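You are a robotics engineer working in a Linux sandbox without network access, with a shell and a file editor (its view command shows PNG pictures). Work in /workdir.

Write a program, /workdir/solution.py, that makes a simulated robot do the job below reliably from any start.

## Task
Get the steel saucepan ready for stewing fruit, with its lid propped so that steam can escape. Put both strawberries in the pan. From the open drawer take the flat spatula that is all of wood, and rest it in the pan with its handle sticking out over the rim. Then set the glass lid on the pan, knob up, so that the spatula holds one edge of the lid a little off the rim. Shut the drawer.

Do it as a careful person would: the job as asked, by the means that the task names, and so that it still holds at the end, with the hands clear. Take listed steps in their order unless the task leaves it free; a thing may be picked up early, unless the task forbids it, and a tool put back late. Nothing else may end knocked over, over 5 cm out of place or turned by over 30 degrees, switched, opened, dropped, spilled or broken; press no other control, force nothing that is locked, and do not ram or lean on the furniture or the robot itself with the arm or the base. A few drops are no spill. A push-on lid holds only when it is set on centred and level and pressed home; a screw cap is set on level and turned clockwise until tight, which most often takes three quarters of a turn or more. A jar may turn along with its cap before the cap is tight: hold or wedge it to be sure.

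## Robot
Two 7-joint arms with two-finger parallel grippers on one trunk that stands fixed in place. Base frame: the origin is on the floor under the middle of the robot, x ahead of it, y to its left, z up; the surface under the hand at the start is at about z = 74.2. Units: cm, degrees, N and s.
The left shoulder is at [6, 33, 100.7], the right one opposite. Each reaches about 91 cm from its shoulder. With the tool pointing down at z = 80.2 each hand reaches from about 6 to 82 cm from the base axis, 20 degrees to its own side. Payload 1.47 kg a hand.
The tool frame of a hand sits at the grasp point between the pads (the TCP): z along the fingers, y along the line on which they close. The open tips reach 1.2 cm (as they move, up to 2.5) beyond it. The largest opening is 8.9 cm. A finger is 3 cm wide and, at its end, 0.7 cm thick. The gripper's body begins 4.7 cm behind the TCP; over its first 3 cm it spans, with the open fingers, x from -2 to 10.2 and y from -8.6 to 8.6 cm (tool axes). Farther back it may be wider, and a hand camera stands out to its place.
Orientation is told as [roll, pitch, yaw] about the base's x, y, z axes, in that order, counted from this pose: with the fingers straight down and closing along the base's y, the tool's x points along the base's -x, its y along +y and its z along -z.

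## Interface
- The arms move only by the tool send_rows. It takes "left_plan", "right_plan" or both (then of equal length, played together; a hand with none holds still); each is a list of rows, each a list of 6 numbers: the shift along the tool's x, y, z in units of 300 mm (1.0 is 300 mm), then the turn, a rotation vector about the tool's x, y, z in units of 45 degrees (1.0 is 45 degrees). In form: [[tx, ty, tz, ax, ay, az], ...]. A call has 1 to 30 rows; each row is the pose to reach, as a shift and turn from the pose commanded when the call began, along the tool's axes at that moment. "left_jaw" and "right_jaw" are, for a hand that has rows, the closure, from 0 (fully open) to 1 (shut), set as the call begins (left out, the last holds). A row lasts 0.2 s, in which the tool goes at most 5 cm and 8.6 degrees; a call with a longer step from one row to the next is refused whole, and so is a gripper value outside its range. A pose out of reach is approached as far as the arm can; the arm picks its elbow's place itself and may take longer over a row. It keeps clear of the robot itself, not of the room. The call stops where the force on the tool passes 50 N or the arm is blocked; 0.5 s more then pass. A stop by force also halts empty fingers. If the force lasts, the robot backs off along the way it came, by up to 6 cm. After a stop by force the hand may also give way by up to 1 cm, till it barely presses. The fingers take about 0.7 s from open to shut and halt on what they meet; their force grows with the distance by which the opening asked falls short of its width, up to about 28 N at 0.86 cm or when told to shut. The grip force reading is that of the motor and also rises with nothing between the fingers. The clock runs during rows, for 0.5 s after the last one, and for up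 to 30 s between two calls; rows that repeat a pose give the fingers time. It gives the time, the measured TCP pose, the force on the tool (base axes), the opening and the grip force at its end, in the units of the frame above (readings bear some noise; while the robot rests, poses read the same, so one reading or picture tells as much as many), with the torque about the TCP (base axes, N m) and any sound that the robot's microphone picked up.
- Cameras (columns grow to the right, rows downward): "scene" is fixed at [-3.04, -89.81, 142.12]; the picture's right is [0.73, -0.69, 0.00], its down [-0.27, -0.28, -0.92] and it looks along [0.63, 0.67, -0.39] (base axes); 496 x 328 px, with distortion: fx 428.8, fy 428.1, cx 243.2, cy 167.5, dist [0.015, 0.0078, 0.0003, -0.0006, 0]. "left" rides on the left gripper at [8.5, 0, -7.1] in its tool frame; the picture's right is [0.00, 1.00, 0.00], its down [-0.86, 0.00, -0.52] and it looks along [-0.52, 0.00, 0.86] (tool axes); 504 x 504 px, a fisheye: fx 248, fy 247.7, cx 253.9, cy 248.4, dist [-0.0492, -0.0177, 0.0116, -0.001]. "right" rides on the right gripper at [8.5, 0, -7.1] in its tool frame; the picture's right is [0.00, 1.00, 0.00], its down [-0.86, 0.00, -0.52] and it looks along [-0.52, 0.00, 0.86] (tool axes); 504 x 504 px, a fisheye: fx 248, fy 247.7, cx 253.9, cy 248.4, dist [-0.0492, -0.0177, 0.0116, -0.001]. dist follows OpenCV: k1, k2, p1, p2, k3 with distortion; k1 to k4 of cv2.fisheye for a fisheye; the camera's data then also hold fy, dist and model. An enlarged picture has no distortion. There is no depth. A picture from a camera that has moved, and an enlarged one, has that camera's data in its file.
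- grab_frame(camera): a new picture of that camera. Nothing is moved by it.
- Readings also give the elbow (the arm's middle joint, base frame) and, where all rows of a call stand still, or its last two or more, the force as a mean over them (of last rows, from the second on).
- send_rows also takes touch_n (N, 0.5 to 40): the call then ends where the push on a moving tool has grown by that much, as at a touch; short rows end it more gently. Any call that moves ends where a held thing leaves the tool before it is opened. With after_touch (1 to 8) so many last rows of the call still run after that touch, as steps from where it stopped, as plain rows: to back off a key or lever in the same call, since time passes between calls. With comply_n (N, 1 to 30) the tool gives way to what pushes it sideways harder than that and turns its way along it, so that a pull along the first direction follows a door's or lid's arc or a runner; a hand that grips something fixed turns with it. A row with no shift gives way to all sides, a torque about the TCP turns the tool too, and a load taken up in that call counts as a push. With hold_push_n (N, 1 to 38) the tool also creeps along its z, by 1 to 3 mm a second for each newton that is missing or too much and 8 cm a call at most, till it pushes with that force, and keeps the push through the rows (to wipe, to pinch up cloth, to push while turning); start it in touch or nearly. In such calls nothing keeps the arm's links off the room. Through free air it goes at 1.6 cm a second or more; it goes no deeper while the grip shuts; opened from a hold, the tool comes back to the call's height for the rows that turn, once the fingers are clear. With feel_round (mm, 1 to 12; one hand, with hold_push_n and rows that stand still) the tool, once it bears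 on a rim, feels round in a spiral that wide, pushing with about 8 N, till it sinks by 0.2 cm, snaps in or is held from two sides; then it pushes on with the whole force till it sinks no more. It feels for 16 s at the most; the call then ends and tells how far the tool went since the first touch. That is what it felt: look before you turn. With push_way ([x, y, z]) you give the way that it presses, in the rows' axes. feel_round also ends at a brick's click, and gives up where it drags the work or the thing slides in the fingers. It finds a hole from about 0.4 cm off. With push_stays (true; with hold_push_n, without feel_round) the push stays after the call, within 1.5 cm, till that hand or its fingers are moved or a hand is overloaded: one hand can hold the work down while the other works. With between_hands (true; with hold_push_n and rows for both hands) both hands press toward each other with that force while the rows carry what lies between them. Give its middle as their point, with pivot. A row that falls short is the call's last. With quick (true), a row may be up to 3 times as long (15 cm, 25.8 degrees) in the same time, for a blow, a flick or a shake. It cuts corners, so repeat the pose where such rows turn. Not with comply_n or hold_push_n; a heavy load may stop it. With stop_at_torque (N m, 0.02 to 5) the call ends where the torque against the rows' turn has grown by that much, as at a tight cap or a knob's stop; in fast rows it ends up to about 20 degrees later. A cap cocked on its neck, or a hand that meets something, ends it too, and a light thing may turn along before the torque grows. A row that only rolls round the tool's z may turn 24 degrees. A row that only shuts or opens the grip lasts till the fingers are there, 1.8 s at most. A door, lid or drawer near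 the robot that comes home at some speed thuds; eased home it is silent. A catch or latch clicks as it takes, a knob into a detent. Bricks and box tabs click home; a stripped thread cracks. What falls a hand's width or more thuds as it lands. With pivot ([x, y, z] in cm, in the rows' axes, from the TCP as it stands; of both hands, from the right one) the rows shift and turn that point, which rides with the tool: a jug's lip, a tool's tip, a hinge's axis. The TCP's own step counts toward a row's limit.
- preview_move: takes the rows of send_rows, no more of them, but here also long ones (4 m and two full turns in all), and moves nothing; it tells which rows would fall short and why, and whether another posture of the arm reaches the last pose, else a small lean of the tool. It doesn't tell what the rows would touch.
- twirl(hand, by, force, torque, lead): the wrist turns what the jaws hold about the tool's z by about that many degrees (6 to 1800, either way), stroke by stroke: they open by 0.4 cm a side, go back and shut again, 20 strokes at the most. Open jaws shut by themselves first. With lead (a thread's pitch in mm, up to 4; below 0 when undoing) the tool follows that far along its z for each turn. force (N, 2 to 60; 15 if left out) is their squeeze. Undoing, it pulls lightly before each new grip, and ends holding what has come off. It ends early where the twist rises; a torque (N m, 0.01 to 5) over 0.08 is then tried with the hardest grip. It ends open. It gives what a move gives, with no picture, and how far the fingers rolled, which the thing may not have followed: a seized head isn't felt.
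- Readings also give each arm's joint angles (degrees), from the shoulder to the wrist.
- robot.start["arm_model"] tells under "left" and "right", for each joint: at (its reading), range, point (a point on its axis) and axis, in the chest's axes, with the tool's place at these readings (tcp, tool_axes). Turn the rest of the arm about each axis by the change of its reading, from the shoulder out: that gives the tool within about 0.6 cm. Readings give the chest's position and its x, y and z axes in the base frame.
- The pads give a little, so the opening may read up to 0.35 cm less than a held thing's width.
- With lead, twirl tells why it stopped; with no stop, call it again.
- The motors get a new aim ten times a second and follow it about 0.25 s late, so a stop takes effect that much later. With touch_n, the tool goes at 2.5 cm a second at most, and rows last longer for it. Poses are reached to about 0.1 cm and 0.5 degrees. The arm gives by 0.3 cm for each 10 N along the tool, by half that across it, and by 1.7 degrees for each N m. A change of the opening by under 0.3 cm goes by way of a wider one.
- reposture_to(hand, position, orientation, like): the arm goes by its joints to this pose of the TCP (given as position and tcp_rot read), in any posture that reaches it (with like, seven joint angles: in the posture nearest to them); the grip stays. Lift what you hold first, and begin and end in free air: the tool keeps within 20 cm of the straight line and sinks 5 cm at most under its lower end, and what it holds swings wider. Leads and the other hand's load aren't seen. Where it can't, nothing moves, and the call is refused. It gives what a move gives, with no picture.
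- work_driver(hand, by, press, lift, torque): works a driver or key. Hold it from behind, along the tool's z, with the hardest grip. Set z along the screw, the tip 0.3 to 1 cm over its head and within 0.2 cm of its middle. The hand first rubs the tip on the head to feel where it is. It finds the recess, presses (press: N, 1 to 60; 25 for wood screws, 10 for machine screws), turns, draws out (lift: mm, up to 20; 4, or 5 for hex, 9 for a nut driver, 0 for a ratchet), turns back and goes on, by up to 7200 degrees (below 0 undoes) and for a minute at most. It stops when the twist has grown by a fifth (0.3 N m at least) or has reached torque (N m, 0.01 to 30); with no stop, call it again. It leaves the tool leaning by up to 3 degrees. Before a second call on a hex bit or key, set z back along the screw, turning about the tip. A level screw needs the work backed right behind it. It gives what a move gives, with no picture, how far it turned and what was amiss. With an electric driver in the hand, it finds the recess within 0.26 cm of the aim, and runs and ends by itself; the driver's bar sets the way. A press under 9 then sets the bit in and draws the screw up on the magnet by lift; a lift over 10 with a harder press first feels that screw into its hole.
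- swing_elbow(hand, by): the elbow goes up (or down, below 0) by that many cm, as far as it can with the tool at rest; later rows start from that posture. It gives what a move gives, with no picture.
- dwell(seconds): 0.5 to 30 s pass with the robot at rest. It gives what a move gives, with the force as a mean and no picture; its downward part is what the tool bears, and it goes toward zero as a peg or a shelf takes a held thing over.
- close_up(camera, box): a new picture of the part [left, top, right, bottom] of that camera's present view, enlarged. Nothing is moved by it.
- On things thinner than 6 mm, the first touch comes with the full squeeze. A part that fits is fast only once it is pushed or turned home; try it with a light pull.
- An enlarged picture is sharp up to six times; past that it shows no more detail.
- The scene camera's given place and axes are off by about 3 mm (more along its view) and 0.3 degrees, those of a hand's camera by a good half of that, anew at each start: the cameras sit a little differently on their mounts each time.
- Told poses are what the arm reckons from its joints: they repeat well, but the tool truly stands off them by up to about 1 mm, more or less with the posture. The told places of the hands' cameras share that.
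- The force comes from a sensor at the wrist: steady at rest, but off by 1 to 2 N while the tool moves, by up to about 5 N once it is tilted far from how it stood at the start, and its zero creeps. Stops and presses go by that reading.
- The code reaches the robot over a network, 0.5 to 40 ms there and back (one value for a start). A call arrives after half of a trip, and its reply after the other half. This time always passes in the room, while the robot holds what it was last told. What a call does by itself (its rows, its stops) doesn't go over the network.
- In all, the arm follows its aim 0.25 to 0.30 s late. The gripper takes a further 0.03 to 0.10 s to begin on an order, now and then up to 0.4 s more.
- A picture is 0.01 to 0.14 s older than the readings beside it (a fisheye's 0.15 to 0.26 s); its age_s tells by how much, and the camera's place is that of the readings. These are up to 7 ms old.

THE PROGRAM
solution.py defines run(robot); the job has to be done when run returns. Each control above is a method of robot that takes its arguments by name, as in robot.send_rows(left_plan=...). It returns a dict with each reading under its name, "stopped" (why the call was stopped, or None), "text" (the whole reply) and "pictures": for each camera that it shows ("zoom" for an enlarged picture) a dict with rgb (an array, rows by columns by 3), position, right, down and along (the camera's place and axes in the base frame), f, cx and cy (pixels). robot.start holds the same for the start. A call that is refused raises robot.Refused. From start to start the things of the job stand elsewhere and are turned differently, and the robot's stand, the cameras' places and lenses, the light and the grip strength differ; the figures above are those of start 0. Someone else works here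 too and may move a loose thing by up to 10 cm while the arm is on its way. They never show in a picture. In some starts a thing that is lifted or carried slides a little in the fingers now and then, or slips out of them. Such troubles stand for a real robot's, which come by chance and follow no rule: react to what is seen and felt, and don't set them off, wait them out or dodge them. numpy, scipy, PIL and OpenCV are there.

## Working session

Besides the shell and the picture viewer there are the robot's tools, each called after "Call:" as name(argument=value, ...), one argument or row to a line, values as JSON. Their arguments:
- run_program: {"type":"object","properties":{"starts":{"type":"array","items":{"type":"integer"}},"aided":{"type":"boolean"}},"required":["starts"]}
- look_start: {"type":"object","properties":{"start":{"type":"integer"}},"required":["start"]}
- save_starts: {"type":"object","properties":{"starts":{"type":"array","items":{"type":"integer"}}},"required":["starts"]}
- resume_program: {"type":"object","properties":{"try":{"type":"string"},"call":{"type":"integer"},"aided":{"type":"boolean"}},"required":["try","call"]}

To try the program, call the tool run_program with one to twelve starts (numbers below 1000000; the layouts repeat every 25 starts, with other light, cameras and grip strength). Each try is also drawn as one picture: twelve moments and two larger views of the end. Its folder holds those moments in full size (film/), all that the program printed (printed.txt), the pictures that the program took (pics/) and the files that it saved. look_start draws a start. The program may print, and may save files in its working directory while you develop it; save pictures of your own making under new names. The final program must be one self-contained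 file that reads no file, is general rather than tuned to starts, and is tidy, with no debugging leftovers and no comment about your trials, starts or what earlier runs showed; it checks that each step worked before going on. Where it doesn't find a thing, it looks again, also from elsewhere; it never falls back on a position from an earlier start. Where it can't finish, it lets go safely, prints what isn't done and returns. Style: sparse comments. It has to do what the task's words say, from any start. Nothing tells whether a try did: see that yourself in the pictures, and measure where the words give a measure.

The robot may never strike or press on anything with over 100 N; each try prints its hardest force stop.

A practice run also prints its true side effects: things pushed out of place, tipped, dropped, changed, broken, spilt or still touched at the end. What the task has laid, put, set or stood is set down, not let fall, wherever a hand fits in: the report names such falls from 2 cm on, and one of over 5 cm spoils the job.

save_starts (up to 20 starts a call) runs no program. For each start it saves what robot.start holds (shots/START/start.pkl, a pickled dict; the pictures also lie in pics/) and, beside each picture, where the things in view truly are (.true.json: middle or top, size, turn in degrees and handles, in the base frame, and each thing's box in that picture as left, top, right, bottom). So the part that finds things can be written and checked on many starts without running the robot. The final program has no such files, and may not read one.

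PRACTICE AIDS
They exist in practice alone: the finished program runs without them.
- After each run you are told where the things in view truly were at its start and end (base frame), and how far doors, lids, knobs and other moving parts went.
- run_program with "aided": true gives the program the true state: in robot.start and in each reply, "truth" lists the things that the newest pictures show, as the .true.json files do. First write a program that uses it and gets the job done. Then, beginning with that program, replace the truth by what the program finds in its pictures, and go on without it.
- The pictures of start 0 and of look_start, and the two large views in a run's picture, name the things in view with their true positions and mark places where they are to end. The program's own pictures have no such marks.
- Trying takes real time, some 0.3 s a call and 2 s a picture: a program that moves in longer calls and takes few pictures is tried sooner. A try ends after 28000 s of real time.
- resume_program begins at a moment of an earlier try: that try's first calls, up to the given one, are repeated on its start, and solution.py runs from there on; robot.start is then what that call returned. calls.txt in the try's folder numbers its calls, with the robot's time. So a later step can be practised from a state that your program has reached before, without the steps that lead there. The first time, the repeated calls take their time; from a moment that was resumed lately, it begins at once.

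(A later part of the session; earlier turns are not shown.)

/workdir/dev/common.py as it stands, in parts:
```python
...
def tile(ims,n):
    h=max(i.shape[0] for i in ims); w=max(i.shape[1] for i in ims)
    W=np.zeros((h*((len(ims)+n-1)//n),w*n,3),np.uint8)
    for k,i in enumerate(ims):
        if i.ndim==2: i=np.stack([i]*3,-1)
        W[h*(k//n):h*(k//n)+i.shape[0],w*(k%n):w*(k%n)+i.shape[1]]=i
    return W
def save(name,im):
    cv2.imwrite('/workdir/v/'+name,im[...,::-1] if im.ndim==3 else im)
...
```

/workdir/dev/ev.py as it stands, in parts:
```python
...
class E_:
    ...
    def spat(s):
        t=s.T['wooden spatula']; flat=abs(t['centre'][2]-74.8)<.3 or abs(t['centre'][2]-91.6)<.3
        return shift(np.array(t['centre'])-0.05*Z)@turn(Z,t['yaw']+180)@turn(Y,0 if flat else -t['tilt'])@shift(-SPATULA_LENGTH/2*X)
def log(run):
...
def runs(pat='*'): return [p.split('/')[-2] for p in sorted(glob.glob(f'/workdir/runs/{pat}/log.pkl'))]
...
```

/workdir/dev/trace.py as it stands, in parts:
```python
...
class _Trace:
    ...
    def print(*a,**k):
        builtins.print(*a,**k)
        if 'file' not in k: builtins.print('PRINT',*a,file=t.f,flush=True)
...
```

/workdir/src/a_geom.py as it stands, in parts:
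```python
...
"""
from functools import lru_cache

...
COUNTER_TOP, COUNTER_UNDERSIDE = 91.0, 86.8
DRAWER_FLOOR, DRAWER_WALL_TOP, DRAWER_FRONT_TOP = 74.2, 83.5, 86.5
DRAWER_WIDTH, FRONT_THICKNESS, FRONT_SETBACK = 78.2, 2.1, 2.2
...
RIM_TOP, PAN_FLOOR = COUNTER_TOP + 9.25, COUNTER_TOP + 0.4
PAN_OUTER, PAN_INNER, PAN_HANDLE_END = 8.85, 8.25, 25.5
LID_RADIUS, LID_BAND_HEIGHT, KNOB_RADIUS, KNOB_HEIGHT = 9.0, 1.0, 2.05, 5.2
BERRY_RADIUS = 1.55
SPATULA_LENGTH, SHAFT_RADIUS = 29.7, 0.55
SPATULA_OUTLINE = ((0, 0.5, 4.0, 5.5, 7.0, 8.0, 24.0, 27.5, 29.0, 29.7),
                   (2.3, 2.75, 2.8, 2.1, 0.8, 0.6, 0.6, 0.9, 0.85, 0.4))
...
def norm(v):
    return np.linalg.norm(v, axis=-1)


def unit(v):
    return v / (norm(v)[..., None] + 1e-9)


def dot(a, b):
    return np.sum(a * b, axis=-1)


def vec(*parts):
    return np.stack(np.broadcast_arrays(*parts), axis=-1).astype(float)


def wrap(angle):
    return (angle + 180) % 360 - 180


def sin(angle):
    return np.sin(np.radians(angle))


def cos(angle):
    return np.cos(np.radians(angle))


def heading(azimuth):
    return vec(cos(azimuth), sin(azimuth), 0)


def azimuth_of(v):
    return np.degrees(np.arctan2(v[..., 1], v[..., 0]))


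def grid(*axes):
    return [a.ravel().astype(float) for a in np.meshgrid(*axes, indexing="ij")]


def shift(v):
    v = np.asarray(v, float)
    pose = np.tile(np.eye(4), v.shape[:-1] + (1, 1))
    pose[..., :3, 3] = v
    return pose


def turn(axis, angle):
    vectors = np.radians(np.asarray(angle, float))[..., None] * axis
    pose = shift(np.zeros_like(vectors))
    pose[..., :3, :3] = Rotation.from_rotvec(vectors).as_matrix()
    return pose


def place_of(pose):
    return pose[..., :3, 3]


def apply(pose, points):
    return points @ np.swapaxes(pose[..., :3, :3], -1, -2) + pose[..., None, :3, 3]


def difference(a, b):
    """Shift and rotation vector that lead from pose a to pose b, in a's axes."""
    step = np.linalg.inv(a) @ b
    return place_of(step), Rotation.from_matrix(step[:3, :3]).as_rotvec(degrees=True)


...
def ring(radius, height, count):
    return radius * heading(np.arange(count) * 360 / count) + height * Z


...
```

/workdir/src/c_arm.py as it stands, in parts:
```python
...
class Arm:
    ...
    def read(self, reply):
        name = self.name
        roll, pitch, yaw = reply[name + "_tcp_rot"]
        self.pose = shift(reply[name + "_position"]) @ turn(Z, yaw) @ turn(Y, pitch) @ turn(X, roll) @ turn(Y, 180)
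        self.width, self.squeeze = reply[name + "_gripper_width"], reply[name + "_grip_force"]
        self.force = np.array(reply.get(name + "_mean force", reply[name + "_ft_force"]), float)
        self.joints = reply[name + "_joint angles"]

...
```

View /workdir/v/a.png

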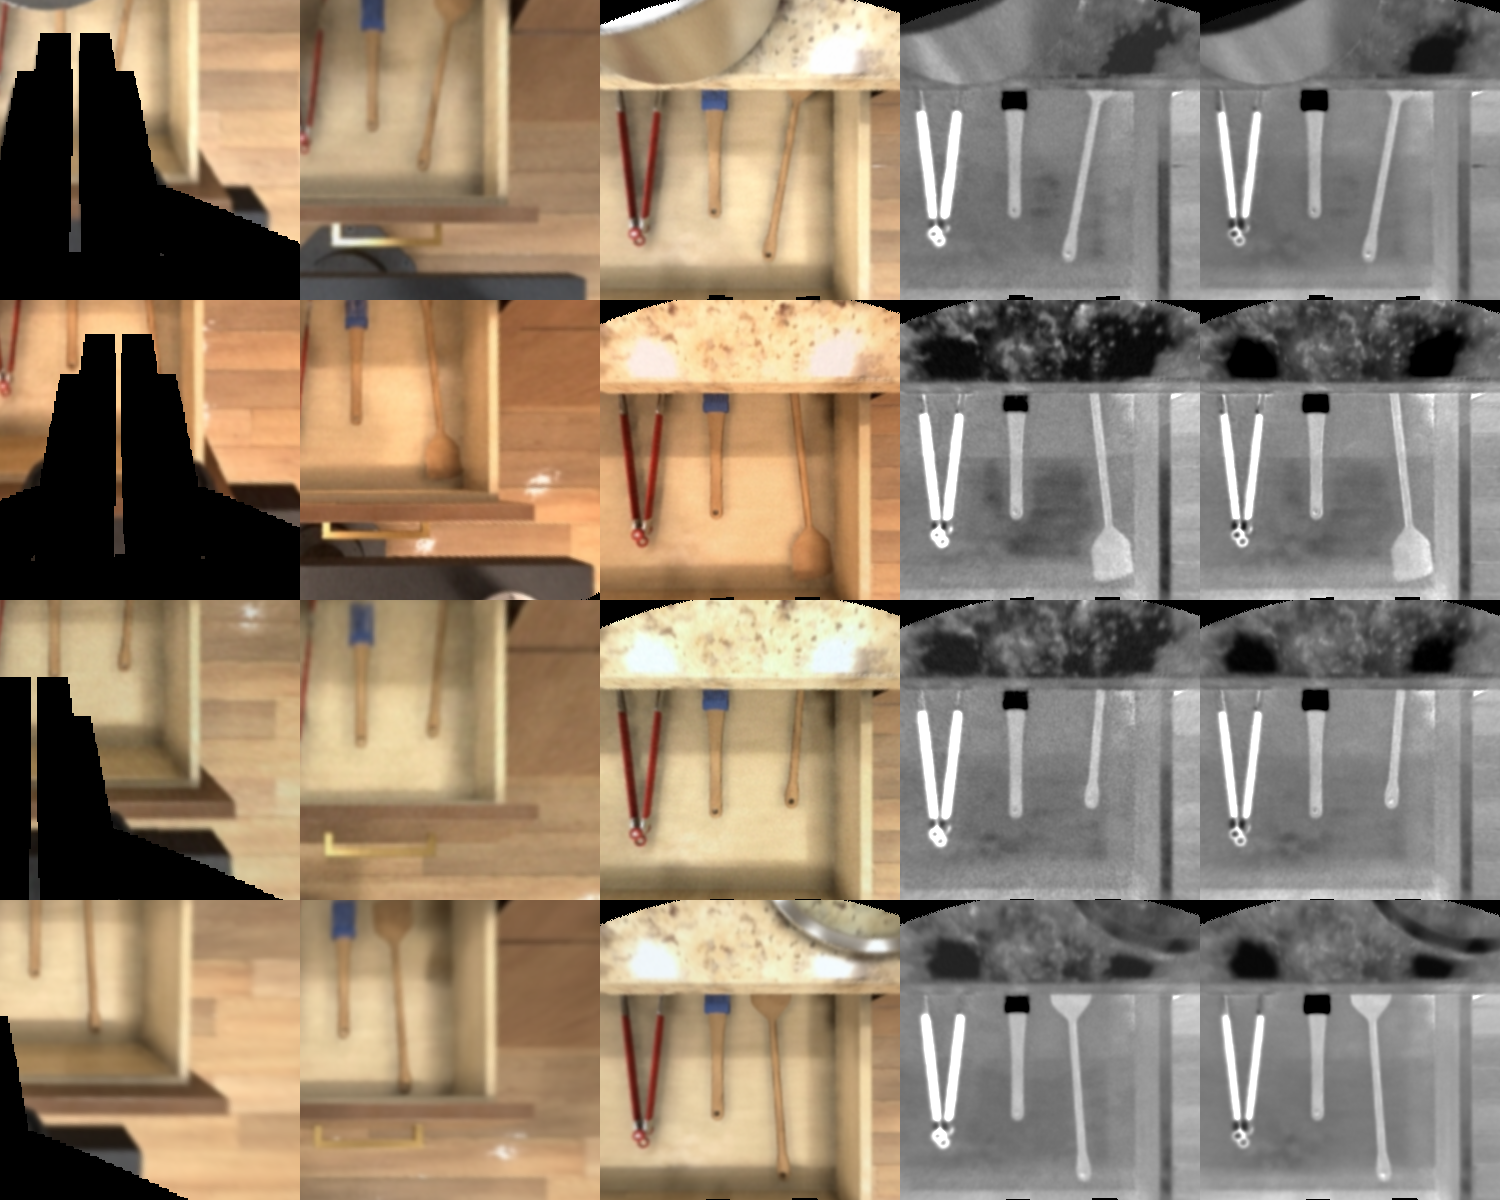

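```bash
cd /workdir && cat > src/b_vision.py <<'E'
# ---------------------------------------------------------------- sight

LIGHTER, MORE_RED_LIGHT, REDDER, WARMER = np.array([(0, 1, 0), (1, 0, 0), (1, -1, 0), (1, 0, -1)], float)


class View:
    """A hand camera's picture as the logarithms of its colours, NaN where it shows nothing of use."""

    def __init__(self, picture, hand):
        self.place = np.array(picture["position"], float)
        self.axes = np.array([picture["right"], picture["down"], picture["along"]], float)
        self.focal, self.centre = vec(picture["f"], picture["fy"]), vec(picture["cx"], picture["cy"])
        self.lens = np.append(picture["dist"][::-1], 1)
        self.colour = np.log(cv2.GaussianBlur(np.float32(picture["rgb"]), (0, 0), 0.8) + 8)

        flat = (vec(*np.indices(self.colour.shape[:2])[::-1]) - self.centre) / self.focal
        angles = np.linspace(0, 1.6, 200)
        angle = np.interp(norm(flat), self.bend(angles), angles)[..., None]
        self.rays = np.concatenate([unit(flat) * np.sin(angle), np.cos(angle)], axis=-1) @ self.axes

        hidden = np.uint8(norm(flat * self.focal) > 0.48 * len(flat))
        for part in hand:
            cv2.fillConvexPoly(hidden, cv2.convexHull(np.int32(self.project(part))), 1)
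        self.colour[hidden > 0] = np.nan
        redness = self.colour @ REDDER
        self.redness = np.nan_to_num(redness - np.nanmedian(redness))

    def bend(self, angle):
        return angle * np.polyval(self.lens, angle ** 2)

    def project(self, points):
        local = (points - self.place) @ self.axes.T
        aside = np.hypot(local[..., 0], local[..., 1]) + 1e-9
        scale = self.bend(np.minimum(np.arctan2(aside, local[..., 2]), 1.6)) / aside
        return local[..., :2] * scale[..., None] * self.focal + self.centre

    def meet(self, height, rays=None):
        """Where the rays, by default those of all pixels, pass through a height below the camera."""
        rays = self.rays if rays is None else rays
        return self.place + rays * min(height - self.place[2], 0) / np.minimum(rays[..., 2:], -1e-3)

    def sample(self, points):
        pixels = np.float32(self.project(points)).reshape(len(points), -1, 2)
        found = cv2.remap(self.colour, pixels, None, cv2.INTER_LINEAR, borderValue=(np.nan,) * 3)
        return found.reshape(points.shape)

    def without(self, mask):
        view = copy(self)
        view.colour = np.where(ndimage.binary_dilation(mask, iterations=3)[..., None], np.float32("nan"), self.colour)
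        return view


class Outline:
    """A thing's look: pairs of points of which the first outdoes the second in some shade of colour."""

    def __init__(self, *groups):
        self.pairs = np.vstack([np.stack([more, less], axis=1) for more, less, _ in groups])
        self.shades = np.vstack([np.tile(shade, (len(more), 1)) for more, _, shade in groups])

    def match(self, views, poses, least_seen=0.6):
        """From -1 to 1 for each pose; about 0 where the thing is not, and less where little of it is in view."""
        scores = []
        for first in range(0, len(poses), 500):
            points = apply(poses[first:first + 500], self.pairs.reshape(-1, 3))
            colours = [view.sample(points) for view in views]
            steps = np.hstack([dot(colour[:, ::2] - colour[:, 1::2], self.shades) for colour in colours])
            seen = np.maximum(np.isfinite(steps).sum(axis=1), least_seen * len(self.pairs))
            scores.append(np.nansum(self.agreement(steps), axis=1) / seen)
        return np.concatenate(scores)

    @staticmethod
    def agreement(steps):
        return steps / (1 + abs(steps))

    def best(self, views, poses, least_seen=0.6):
        scores = self.match(views, poses, least_seen)
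        return poses[scores.argmax()], scores.max()

    def refine(self, views, pose_from, spread, least_seen=0.6):
        """Best of the poses that pose_from makes of values around zero, by the cross-entropy method."""
        random = np.random.default_rng(0)
        mean, scatter = np.zeros(len(spread)), np.diag(np.square(spread))
        for _ in range(4 + 2 * len(spread)):
            values = random.multivariate_normal(mean, scatter, 50 * len(spread))
            order = np.argsort(-self.match(views, pose_from(*values.T), least_seen))
            best = values[order[:len(order) // 8]]
            mean, scatter = best.mean(axis=0), 0.2 * scatter + 0.8 * np.cov(best.T)
        return self.best(views, pose_from(*mean[:, None]), least_seen)


def step_across(points, toward, shade):
    return points + toward, points - toward, shade


def ring_step(radius, height, reach, shade, count=48):
    return ring(radius + reach, height, count), ring(radius - reach, height, count), shade


def level_grid(near, reach, step):
    steps = np.arange(-reach, reach + step / 2, step)
    return shift(vec(*grid(near[0] + steps, near[1] + steps), COUNTER_TOP))


def counter_grid(room, step):
    return shift(vec(*grid(room.edge + np.arange(3, 42, step), np.arange(-72, 72, step)), COUNTER_TOP))


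def find_counter_edge(views):
    x, y = np.arange(35, 80, 0.1)[:, None], np.arange(-75, 76, 1.5)
    steps = []
    for view in views:
        over_it = x < view.place[0]
        skyline = vec(x + 0.45 * over_it, y, np.where(over_it, COUNTER_TOP, COUNTER_UNDERSIDE))
        steps.append((view.sample(skyline + 0.3 * X) - view.sample(skyline - 0.3 * X)) @ LIGHTER / 0.15)
    steps = np.hstack(steps)
    scores = np.nansum(Outline.agreement(steps), axis=1) / np.maximum(np.isfinite(steps).sum(axis=1), 2 * len(y))
    DBG.append(scores.max())
    return x[scores.argmax(), 0] if scores.max() > 0.25 else None


def find_drawer(views, edge):
    """x of the open drawer's front and y of that front's right end, or None."""
    x, y = np.arange(edge - 16, edge - 2, 1.0), np.arange(6, DRAWER_WIDTH - 5, 2.0)
    walls = Outline(*[step_across(vec(x, middle + side * 0.6, DRAWER_WALL_TOP), -0.3 * side * Y, (LIGHTER - REDDER) / 0.2)
                      for middle in (3.5, DRAWER_WIDTH - 3.5) for side in (-1, 1)])
    board = Outline(step_across(vec(0, y, DRAWER_FRONT_TOP), 0.3 * X, REDDER / 0.1),
                    (vec(2.7, y, DRAWER_WALL_TOP), vec(1.0, y, DRAWER_FRONT_TOP), -REDDER / 0.1))
    at_end, walls_score = walls.best(views, shift(vec(0, np.arange(-70, -5, 0.1), 0)))
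    corner, board_score = board.best(views, shift(vec(np.arange(edge - 45, edge - 15, 0.1), 0, 0)) @ at_end, 1.5)
    DBG.extend([walls_score, board_score])
    return tuple(corner[:2, 3]) if min(walls_score, board_score) > 0.15 else None


def find_pan(views, spots):
    """Middle of the pan's foot, at or near one of the spots, or None."""
    rim = RIM_TOP - COUNTER_TOP - 0.1
    rough = Outline(ring_step(PAN_OUTER, rim, 0.6, MORE_RED_LIGHT / 0.25, 24),
                    (ring(10, rim, 16), ring(7, rim, 16), MORE_RED_LIGHT / 0.4),
                    (ring(10, rim, 8), ring(2.5, rim, 8), WARMER / 0.1))
    fine = Outline(ring_step(PAN_OUTER, rim, 0.16, (MORE_RED_LIGHT + WARMER) / 0.5, 72))
    views = [view.without(view.redness > 0.45) for view in views]
    pose, _ = rough.best(views, spots)
    pose, score = fine.refine(views, lambda x, y: shift(vec(x, y, 0)) @ pose, (0.5, 0.5))
    DBG.extend([_, score])
    return place_of(pose) if score > 0.12 and rough.match(views, pose[None])[0] > 0.3 else None


def find_pan_handle(views, pan):
    along = np.arange(11.5, PAN_HANDLE_END - 0.5, 0.5)
    middle = vec(along, 0, np.interp(along, (10, PAN_HANDLE_END), (7.8, 9.2)))
    bar = Outline(*[(middle + side * 1.8 * Y, middle + side * 0.4 * Y, (WARMER + 0.3 * LIGHTER) / 0.2) for side in (-1, 1)])
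    pose, score = bar.best(views, shift(pan) @ turn(Z, np.arange(0, 360, 1.0)))
    DBG.append(score)
    return azimuth_of(pose[:3, 0]) if score > 0.25 else None


def lid_outline(reach, count):
    return Outline(ring_step(KNOB_RADIUS, KNOB_HEIGHT, reach, MORE_RED_LIGHT / 0.8, count),
                   ring_step(LID_RADIUS, LID_BAND_HEIGHT, reach, (WARMER + MORE_RED_LIGHT) / 0.5, count))


def find_lid(views, spots):
    """Pose of the lid where it lies knob up, at or near one of the spots, or None."""
    pose, rough_score = lid_outline(0.5, 20).best(views, spots)
    pose, score = lid_outline(0.16, 48).refine(views, lambda x, y: shift(vec(x, y, 0)) @ pose, (0.5, 0.5))
    DBG.extend([rough_score, score])
    return pose if rough_score > 0.35 and score > 0.15 else None


def spatula_outline(reach):
    along = np.concatenate([np.arange(0.7, 8, 0.7), np.arange(8.5, SPATULA_LENGTH, 1.0)])
    half = np.interp(along, *SPATULA_OUTLINE)
    inward = unit(vec(np.gradient(half, along), -1, 0))
    groups = [step_across(vec(along, side * half, 0), reach * inward * (1, side, 1), WARMER / 0.12) for side in (-1, 1)]
    return Outline(*groups, step_across(vec(0, np.linspace(-1.5, 1.5, 5), 0), 1.5 * reach * X, WARMER / 0.12),
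                   step_across(vec(SPATULA_LENGTH, np.linspace(-0.3, 0.3, 5), 0), -1.5 * reach * X, WARMER / 0.12))


def find_flat_spatula(views, room, height):
    """Pose of the spatula where it lies in the drawer or on the counter, whichever is at that height, or None."""
    def unwanted(view):
        top, wall = view.meet(COUNTER_TOP), view.meet(DRAWER_WALL_TOP)
        if height == COUNTER_TOP:
            return top[..., 0] < room.edge + 0.5
        sill = view.meet(COUNTER_UNDERSIDE)
        return ((np.maximum(top, sill)[..., 0] > room.edge) | (sill[..., 0] < room.front + FRONT_THICKNESS)
                | (wall[..., 0] > room.edge + 4) | (abs(wall[..., 1] - room.end - DRAWER_WIDTH / 2) > DRAWER_WIDTH / 2 - 4))

    views = [view.without((view.redness > 0.45) | unwanted(view)) for view in views]
    level, cell, rough = height + SHAFT_RADIUS, 0.3, spatula_outline(0.5)
    x, y = np.arange(room.front, room.edge + 45, cell), np.arange(-85, 85, cell)
    warmth = np.array([view.sample(vec(x[:, None], y, level)) @ WARMER for view in views], np.float32)
    seen = np.isfinite(warmth)

    # Every thin warm line may be the shaft; the whole outline is tried along each.
    guesses = []
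    for azimuth in np.arange(0, 180, 3.0):
        across = heading(azimuth + 90)[:2] * 1.1 / cell
        ridge = sum(np.nan_to_num(Outline.agreement((layer - np.maximum(*[
            cv2.warpAffine(layer, np.float32([[1, 0, side * across[1]], [0, 1, side * across[0]]]), layer.shape[::-1])
            for side in (-1, 1)])) / 0.12)) for layer in warmth) / np.maximum(seen.sum(axis=0), 1)
        line = np.zeros((41, 41), np.float32)
        line[tuple(np.int32(20.5 + np.arange(-20, 21)[:, None] * heading(azimuth)[:2]).T)] = 1
        strength = cv2.filter2D(np.float32(ridge), -1, line / line.sum())
        peaks = np.argwhere((strength == cv2.dilate(strength, np.ones((15, 15)))) & (strength > 0.15))
        guesses += [(strength[i, j], x[i], y[j], azimuth) for i, j in peaks]
    if not guesses:
        return None
    guesses = np.array(sorted(guesses)[-30:])
    index, flip, along = grid(range(len(guesses)), (0, 180), np.arange(9, 28, 0.75))
    _, x, y, azimuth = guesses[np.int32(index)].T
    pose, _ = rough.best(views, shift(vec(x, y, level)) @ turn(Z, azimuth + flip) @ shift(vec(-along, 0, 0)), 0.5)
    for outline, spread in ((rough, (0.8, 0.3, 1.5)), (spatula_outline(0.25), (0.3, 0.1, 0.5))):
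        middle = pose @ shift(18 * X)
        pose, score = outline.refine(
            views, lambda a, b, c: middle @ shift(vec(a, b, 0)) @ turn(Z, c) @ shift(-18 * X), spread, 0.5)
    DBG.extend([rough.match(views, pose[None], 0.5)[0], score])
    return pose if rough.match(views, pose[None], 0.5)[0] > 0.3 else None


def find_berries(view, room):
    """Middle and azimuth of the long axis of each strawberry on the counter or in the pan."""
    height = COUNTER_TOP + BERRY_RADIUS
    flesh = ndimage.binary_fill_holes(ndimage.binary_opening(view.redness > 0.5, iterations=2))
    leaves = (view.redness < -0.25) & (view.colour[..., 0] < np.nanmedian(view.colour[..., 0]) - 0.6)
    labels, _ = ndimage.label(ndimage.binary_closing(flesh | leaves, iterations=3))
    found = []
    for label in np.setdiff1d(labels[flesh], 0):
        rays, is_flesh = view.rays[labels == label], flesh[labels == label]
        distance = norm(view.meet(height, rays[is_flesh].mean(axis=0)) - view.place)
        offsets = (rays - rays[is_flesh].mean(axis=0)) * distance
        spreads, axes = np.linalg.eigh(np.cov(offsets[is_flesh].T))
        lengthwise = offsets @ axes[:, 2]
        touching_pair = spreads[2] > 1.25 ** 2
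        for part in (lengthwise < 0, lengthwise >= 0) if touching_pair else (norm(offsets) < 2.8,):
            area = (part & is_flesh).sum() * (distance / view.focal[0]) ** 2
            ray = rays[part].mean(axis=0)
            middle = view.meet(height, ray)
            on_counter = room.edge < view.meet(COUNTER_TOP, ray)[0] and middle[0] < room.edge + 42
            if 2.5 < area < 15 and spreads[2] < 2.4 ** 2 and on_counter:
                crown = part & ~is_flesh
                way = unit(rays[crown].mean(axis=0) - ray) if crown.sum() > 0.08 * part.sum() else axes[:, 2]
                found.append((middle, azimuth_of(view.meet(height, ray + way / distance) - middle)))
                DBG.append(area)
    return found


class Clutter:
    """Map of the counter: it is bare where two views agree on its pattern."""

    CELL = 0.4

    def __init__(self, views, room):
        self.corner = vec(room.edge - 15, -90)
        x, y = (start + np.arange(0, size, self.CELL) for start, size in zip(self.corner, (65, 180)))
        patterns = []
        for view in views:
            light = ndimage.gaussian_filter(view.sample(vec(x[:, None], y, COUNTER_TOP))[..., 2], 1.0, truncate=2)
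            seen, light = np.isfinite(light) & (x[:, None] > room.edge + 1), np.nan_to_num(light)
            background = ndimage.gaussian_filter(light * seen, 3) / (ndimage.gaussian_filter(1.0 * seen, 3) + 1e-6)
            patterns.append(np.clip(light - background, -0.15, 0.15) * seen)
        around = partial(ndimage.gaussian_filter, sigma=1.6 / self.CELL)
        agreement = np.max([around(a * b) / np.sqrt(around(a * a) * around(b * b) + 1e-9)
                            for a, b in combinations(patterns, 2)], axis=0)
        self.agreement = agreement
        taken = ndimage.binary_opening((agreement < 0.55) & (x[:, None] > room.edge + 1), iterations=3)
        self.distance = ndimage.distance_transform_edt(~taken) * self.CELL

    def at(self, points):
        cells = np.moveaxis((points[..., :2] - self.corner) / self.CELL, -1, 0)
        return ndimage.map_coordinates(self.distance, cells, order=0)


DBG = []


E
sed -i 's/^from functools import lru_cache/from copy import copy\nfrom functools import lru_cache, partial\nfrom itertools import combinations/' src/a_geom.py
cat > dev/t1.py <<'E'
exec(open('/workdir/dev/ev.py').read())
def dbg():
    s=' '.join('%.2f'%d for d in DBG); DBG.clear(); return '('+s+')'
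def err(p,t): return 'None' if p is None else '%.2f,%.2f'%tuple((p if p.ndim==1 else place_of(p))[:2]-np.array(t)[:2])
def sperr(p,t):
    if p is None: return 'None'
    m,w=difference(t@shift(20*X),p@shift(20*X)); return '%.2f,%.2f,%.1f'%(m[0],m[1],w[2])
def berr(e,f):
    B=[e.T[k] for k in e.T if k.startswith('strawb')]; o=[]
    for m,a in f:
        b=min(B,key=lambda b:norm(m[:2]-b['centre'][:2])); o.append('%.2f/%.0f'%(norm(m[:2]-b['centre'][:2]),abs(wrap(2*(a-b['yaw']))/2)))
    return '['+' '.join(o)+']'
if __name__=='__main__':
  ims=[]
  for run in runs(*sys.argv[1:]):
    L=log(run); S=[e for e in L if 'survey' in e.who]; V=[e.view for e in S]; r=S[-1].room; t=time.time()
    V0=[e.view for e in L[:2]]+V
    x=find_counter_edge(V0); o=[run,'edge %.2f'%(x-r.edge),dbg()]
    f=find_drawer(V0,x); o+=['dr',f and '%.1f,%.1f'%(f[0]-r.front,f[1]-r.end),dbg()]
    p=find_pan(V,counter_grid(r,.7)); o+=['pan',err(p,r.pan),dbg()]
    h=find_pan_handle(V,r.pan); o+=[h and '%.0f'%wrap(h-r.pan_handle),dbg()]
    l=find_lid(V,counter_grid(r,.7)); o+=['lid',err(l,S[-1].T['saucepan lid']['centre']),dbg()]
    o+=[berr(e,find_berries(e.view,r)) for e in S]; o.append('%.1f-%.1f'%(min(DBG),max(DBG))); dbg()
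    c=Clutter(V,r); im=np.uint8(np.clip(c.agreement,0,1)*255); ims.append(np.dstack([np.where(c.distance==0,255,im),im,im])[::-1,::-1])
    print(*o,'%.0fs'%(time.time()-t))
    o=[]; t=time.time()
    for e in L:
        if e.who=='spatula/look' and e.width>2 or e.who=='spatula/look' and e.width<.5:
            z=e.T['wooden spatula']['centre'][2]
            o+=[e.n,sperr(find_flat_spatula([e.view],r,DRAWER_FLOOR if z<80 else COUNTER_TOP),e.spat()),dbg()]
    if o: print('   sp',*o,'%.0fs'%(time.time()-t))
  save('a.png',tile(ims,3))
E
timeout 550 python dev/t1.py
```

```text
006_start15 edge 0.00 (0.66) dr -0.3,-0.1 (0.53 0.47) pan 25.85,-22.03 (0.47 0.18) 1 (0.54) lid -0.01,0.11 (0.44 0.27) [] [] [0.93/61 0.89/74] [0.13/84 0.36/7] 3.0-8.5 1s
006_start17 edge 0.10 (0.58) dr 0.1,-0.1 (0.31 0.32) pan 0.26,0.38 (0.53 0.29) 0 (0.52) lid 0.30,0.11 (0.40 0.28) [0.81/15] [0.34/19] [0.71/3 0.35/2] [0.36/1 0.62/10] 5.5-8.6 1s
   sp 81 -0.13,-0.25,-0.3 (0.65 0.62) 84 -0.19,-0.15,-0.7 (0.67 0.68) 1s
010_start13 edge 0.30 (0.49) dr -0.1,-0.0 (0.39 0.46) pan 0.49,0.13 (0.40 0.25) -0 (0.56) lid 0.36,0.05 (0.40 0.29) [1.64/7] [] [0.43/0 0.49/75] [0.43/85 0.42/2] 3.9-7.9 1s
010_start15 edge 0.00 (0.66) dr -0.4,-0.0 (0.53 0.48) pan 25.32,-22.01 (0.46 0.17) 1 (0.56) lid 0.03,0.13 (0.44 0.27) [] [] [0.58/66 0.62/74] [0.16/82 0.37/8] 2.9-8.5 1s
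   sp 90 0.26,0.14,0.2 (0.64 0.63) 93 0.09,0.22,0.0 (0.65 0.65) 100 -0.05,0.03,-0.2 (0.66 0.64) 103 0.17,0.19,0.1 (0.66 0.64) 110 0.00,-0.07,-0.3 (0.67 0.65) 113 0.26,0.09,-0.3 (0.66 0.63) 4s
010_start16 edge 0.10 (0.60) dr -0.1,-0.0 (0.33 0.46) pan 12.23,-13.11 (0.39 0.16) 1 (0.55) lid 0.12,0.10 (0.44 0.29) [1.17/5] [] [0.19/4 0.48/1] [0.89/11 0.74/3] 6.2-8.6 1s
   sp 94 0.13,0.01,0.1 (0.65 0.62) 97 0.42,0.04,0.5 (0.60 0.58) 104 -0.01,-0.03,-1.2 (0.65 0.64) 107 -0.39,-0.13,-0.5 (0.68 0.69) 120 -8.16,-0.00,179.9 (0.65 0.71) 123 -0.31,-0.04,0.1 (0.70 0.66) 4s
010_start21 edge 0.30 (0.52) dr 0.0,0.3 (0.50 0.41) pan 15.94,-9.44 (0.49 0.21) 0 (0.54) lid 0.04,0.14 (0.39 0.27) [1.06/66] [] [0.49/15 0.60/53] [0.43/4 0.44/2] 5.4-8.1 1s
   sp 164 0.34,0.13,0.3 (0.66 0.61) 167 0.16,0.13,0.4 (0.67 0.67) 173 0.53,-0.04,-0.3 (0.49 0.47) 2s
010_start4 edge 0.10 (0.64) dr -0.1,0.2 (0.29 0.47) pan 24.02,-13.58 (0.47 0.21) 1 (0.55) lid 0.40,0.08 (0.41 0.29) [1.78/2] [] [1.35/1 0.75/31] [0.61/5 0.55/13] 6.7-9.2 1s
010_start9 edge 0.40 (0.66) dr -0.1,0.1 (0.48 0.49) pan 0.14,-0.00 (0.38 0.29) 0 (0.56) lid 0.21,0.05 (0.39 0.27) [0.33/29] [0.31/49] [0.15/76 0.25/5] [0.38/82 0.37/1] 3.8-9.2 1s
```

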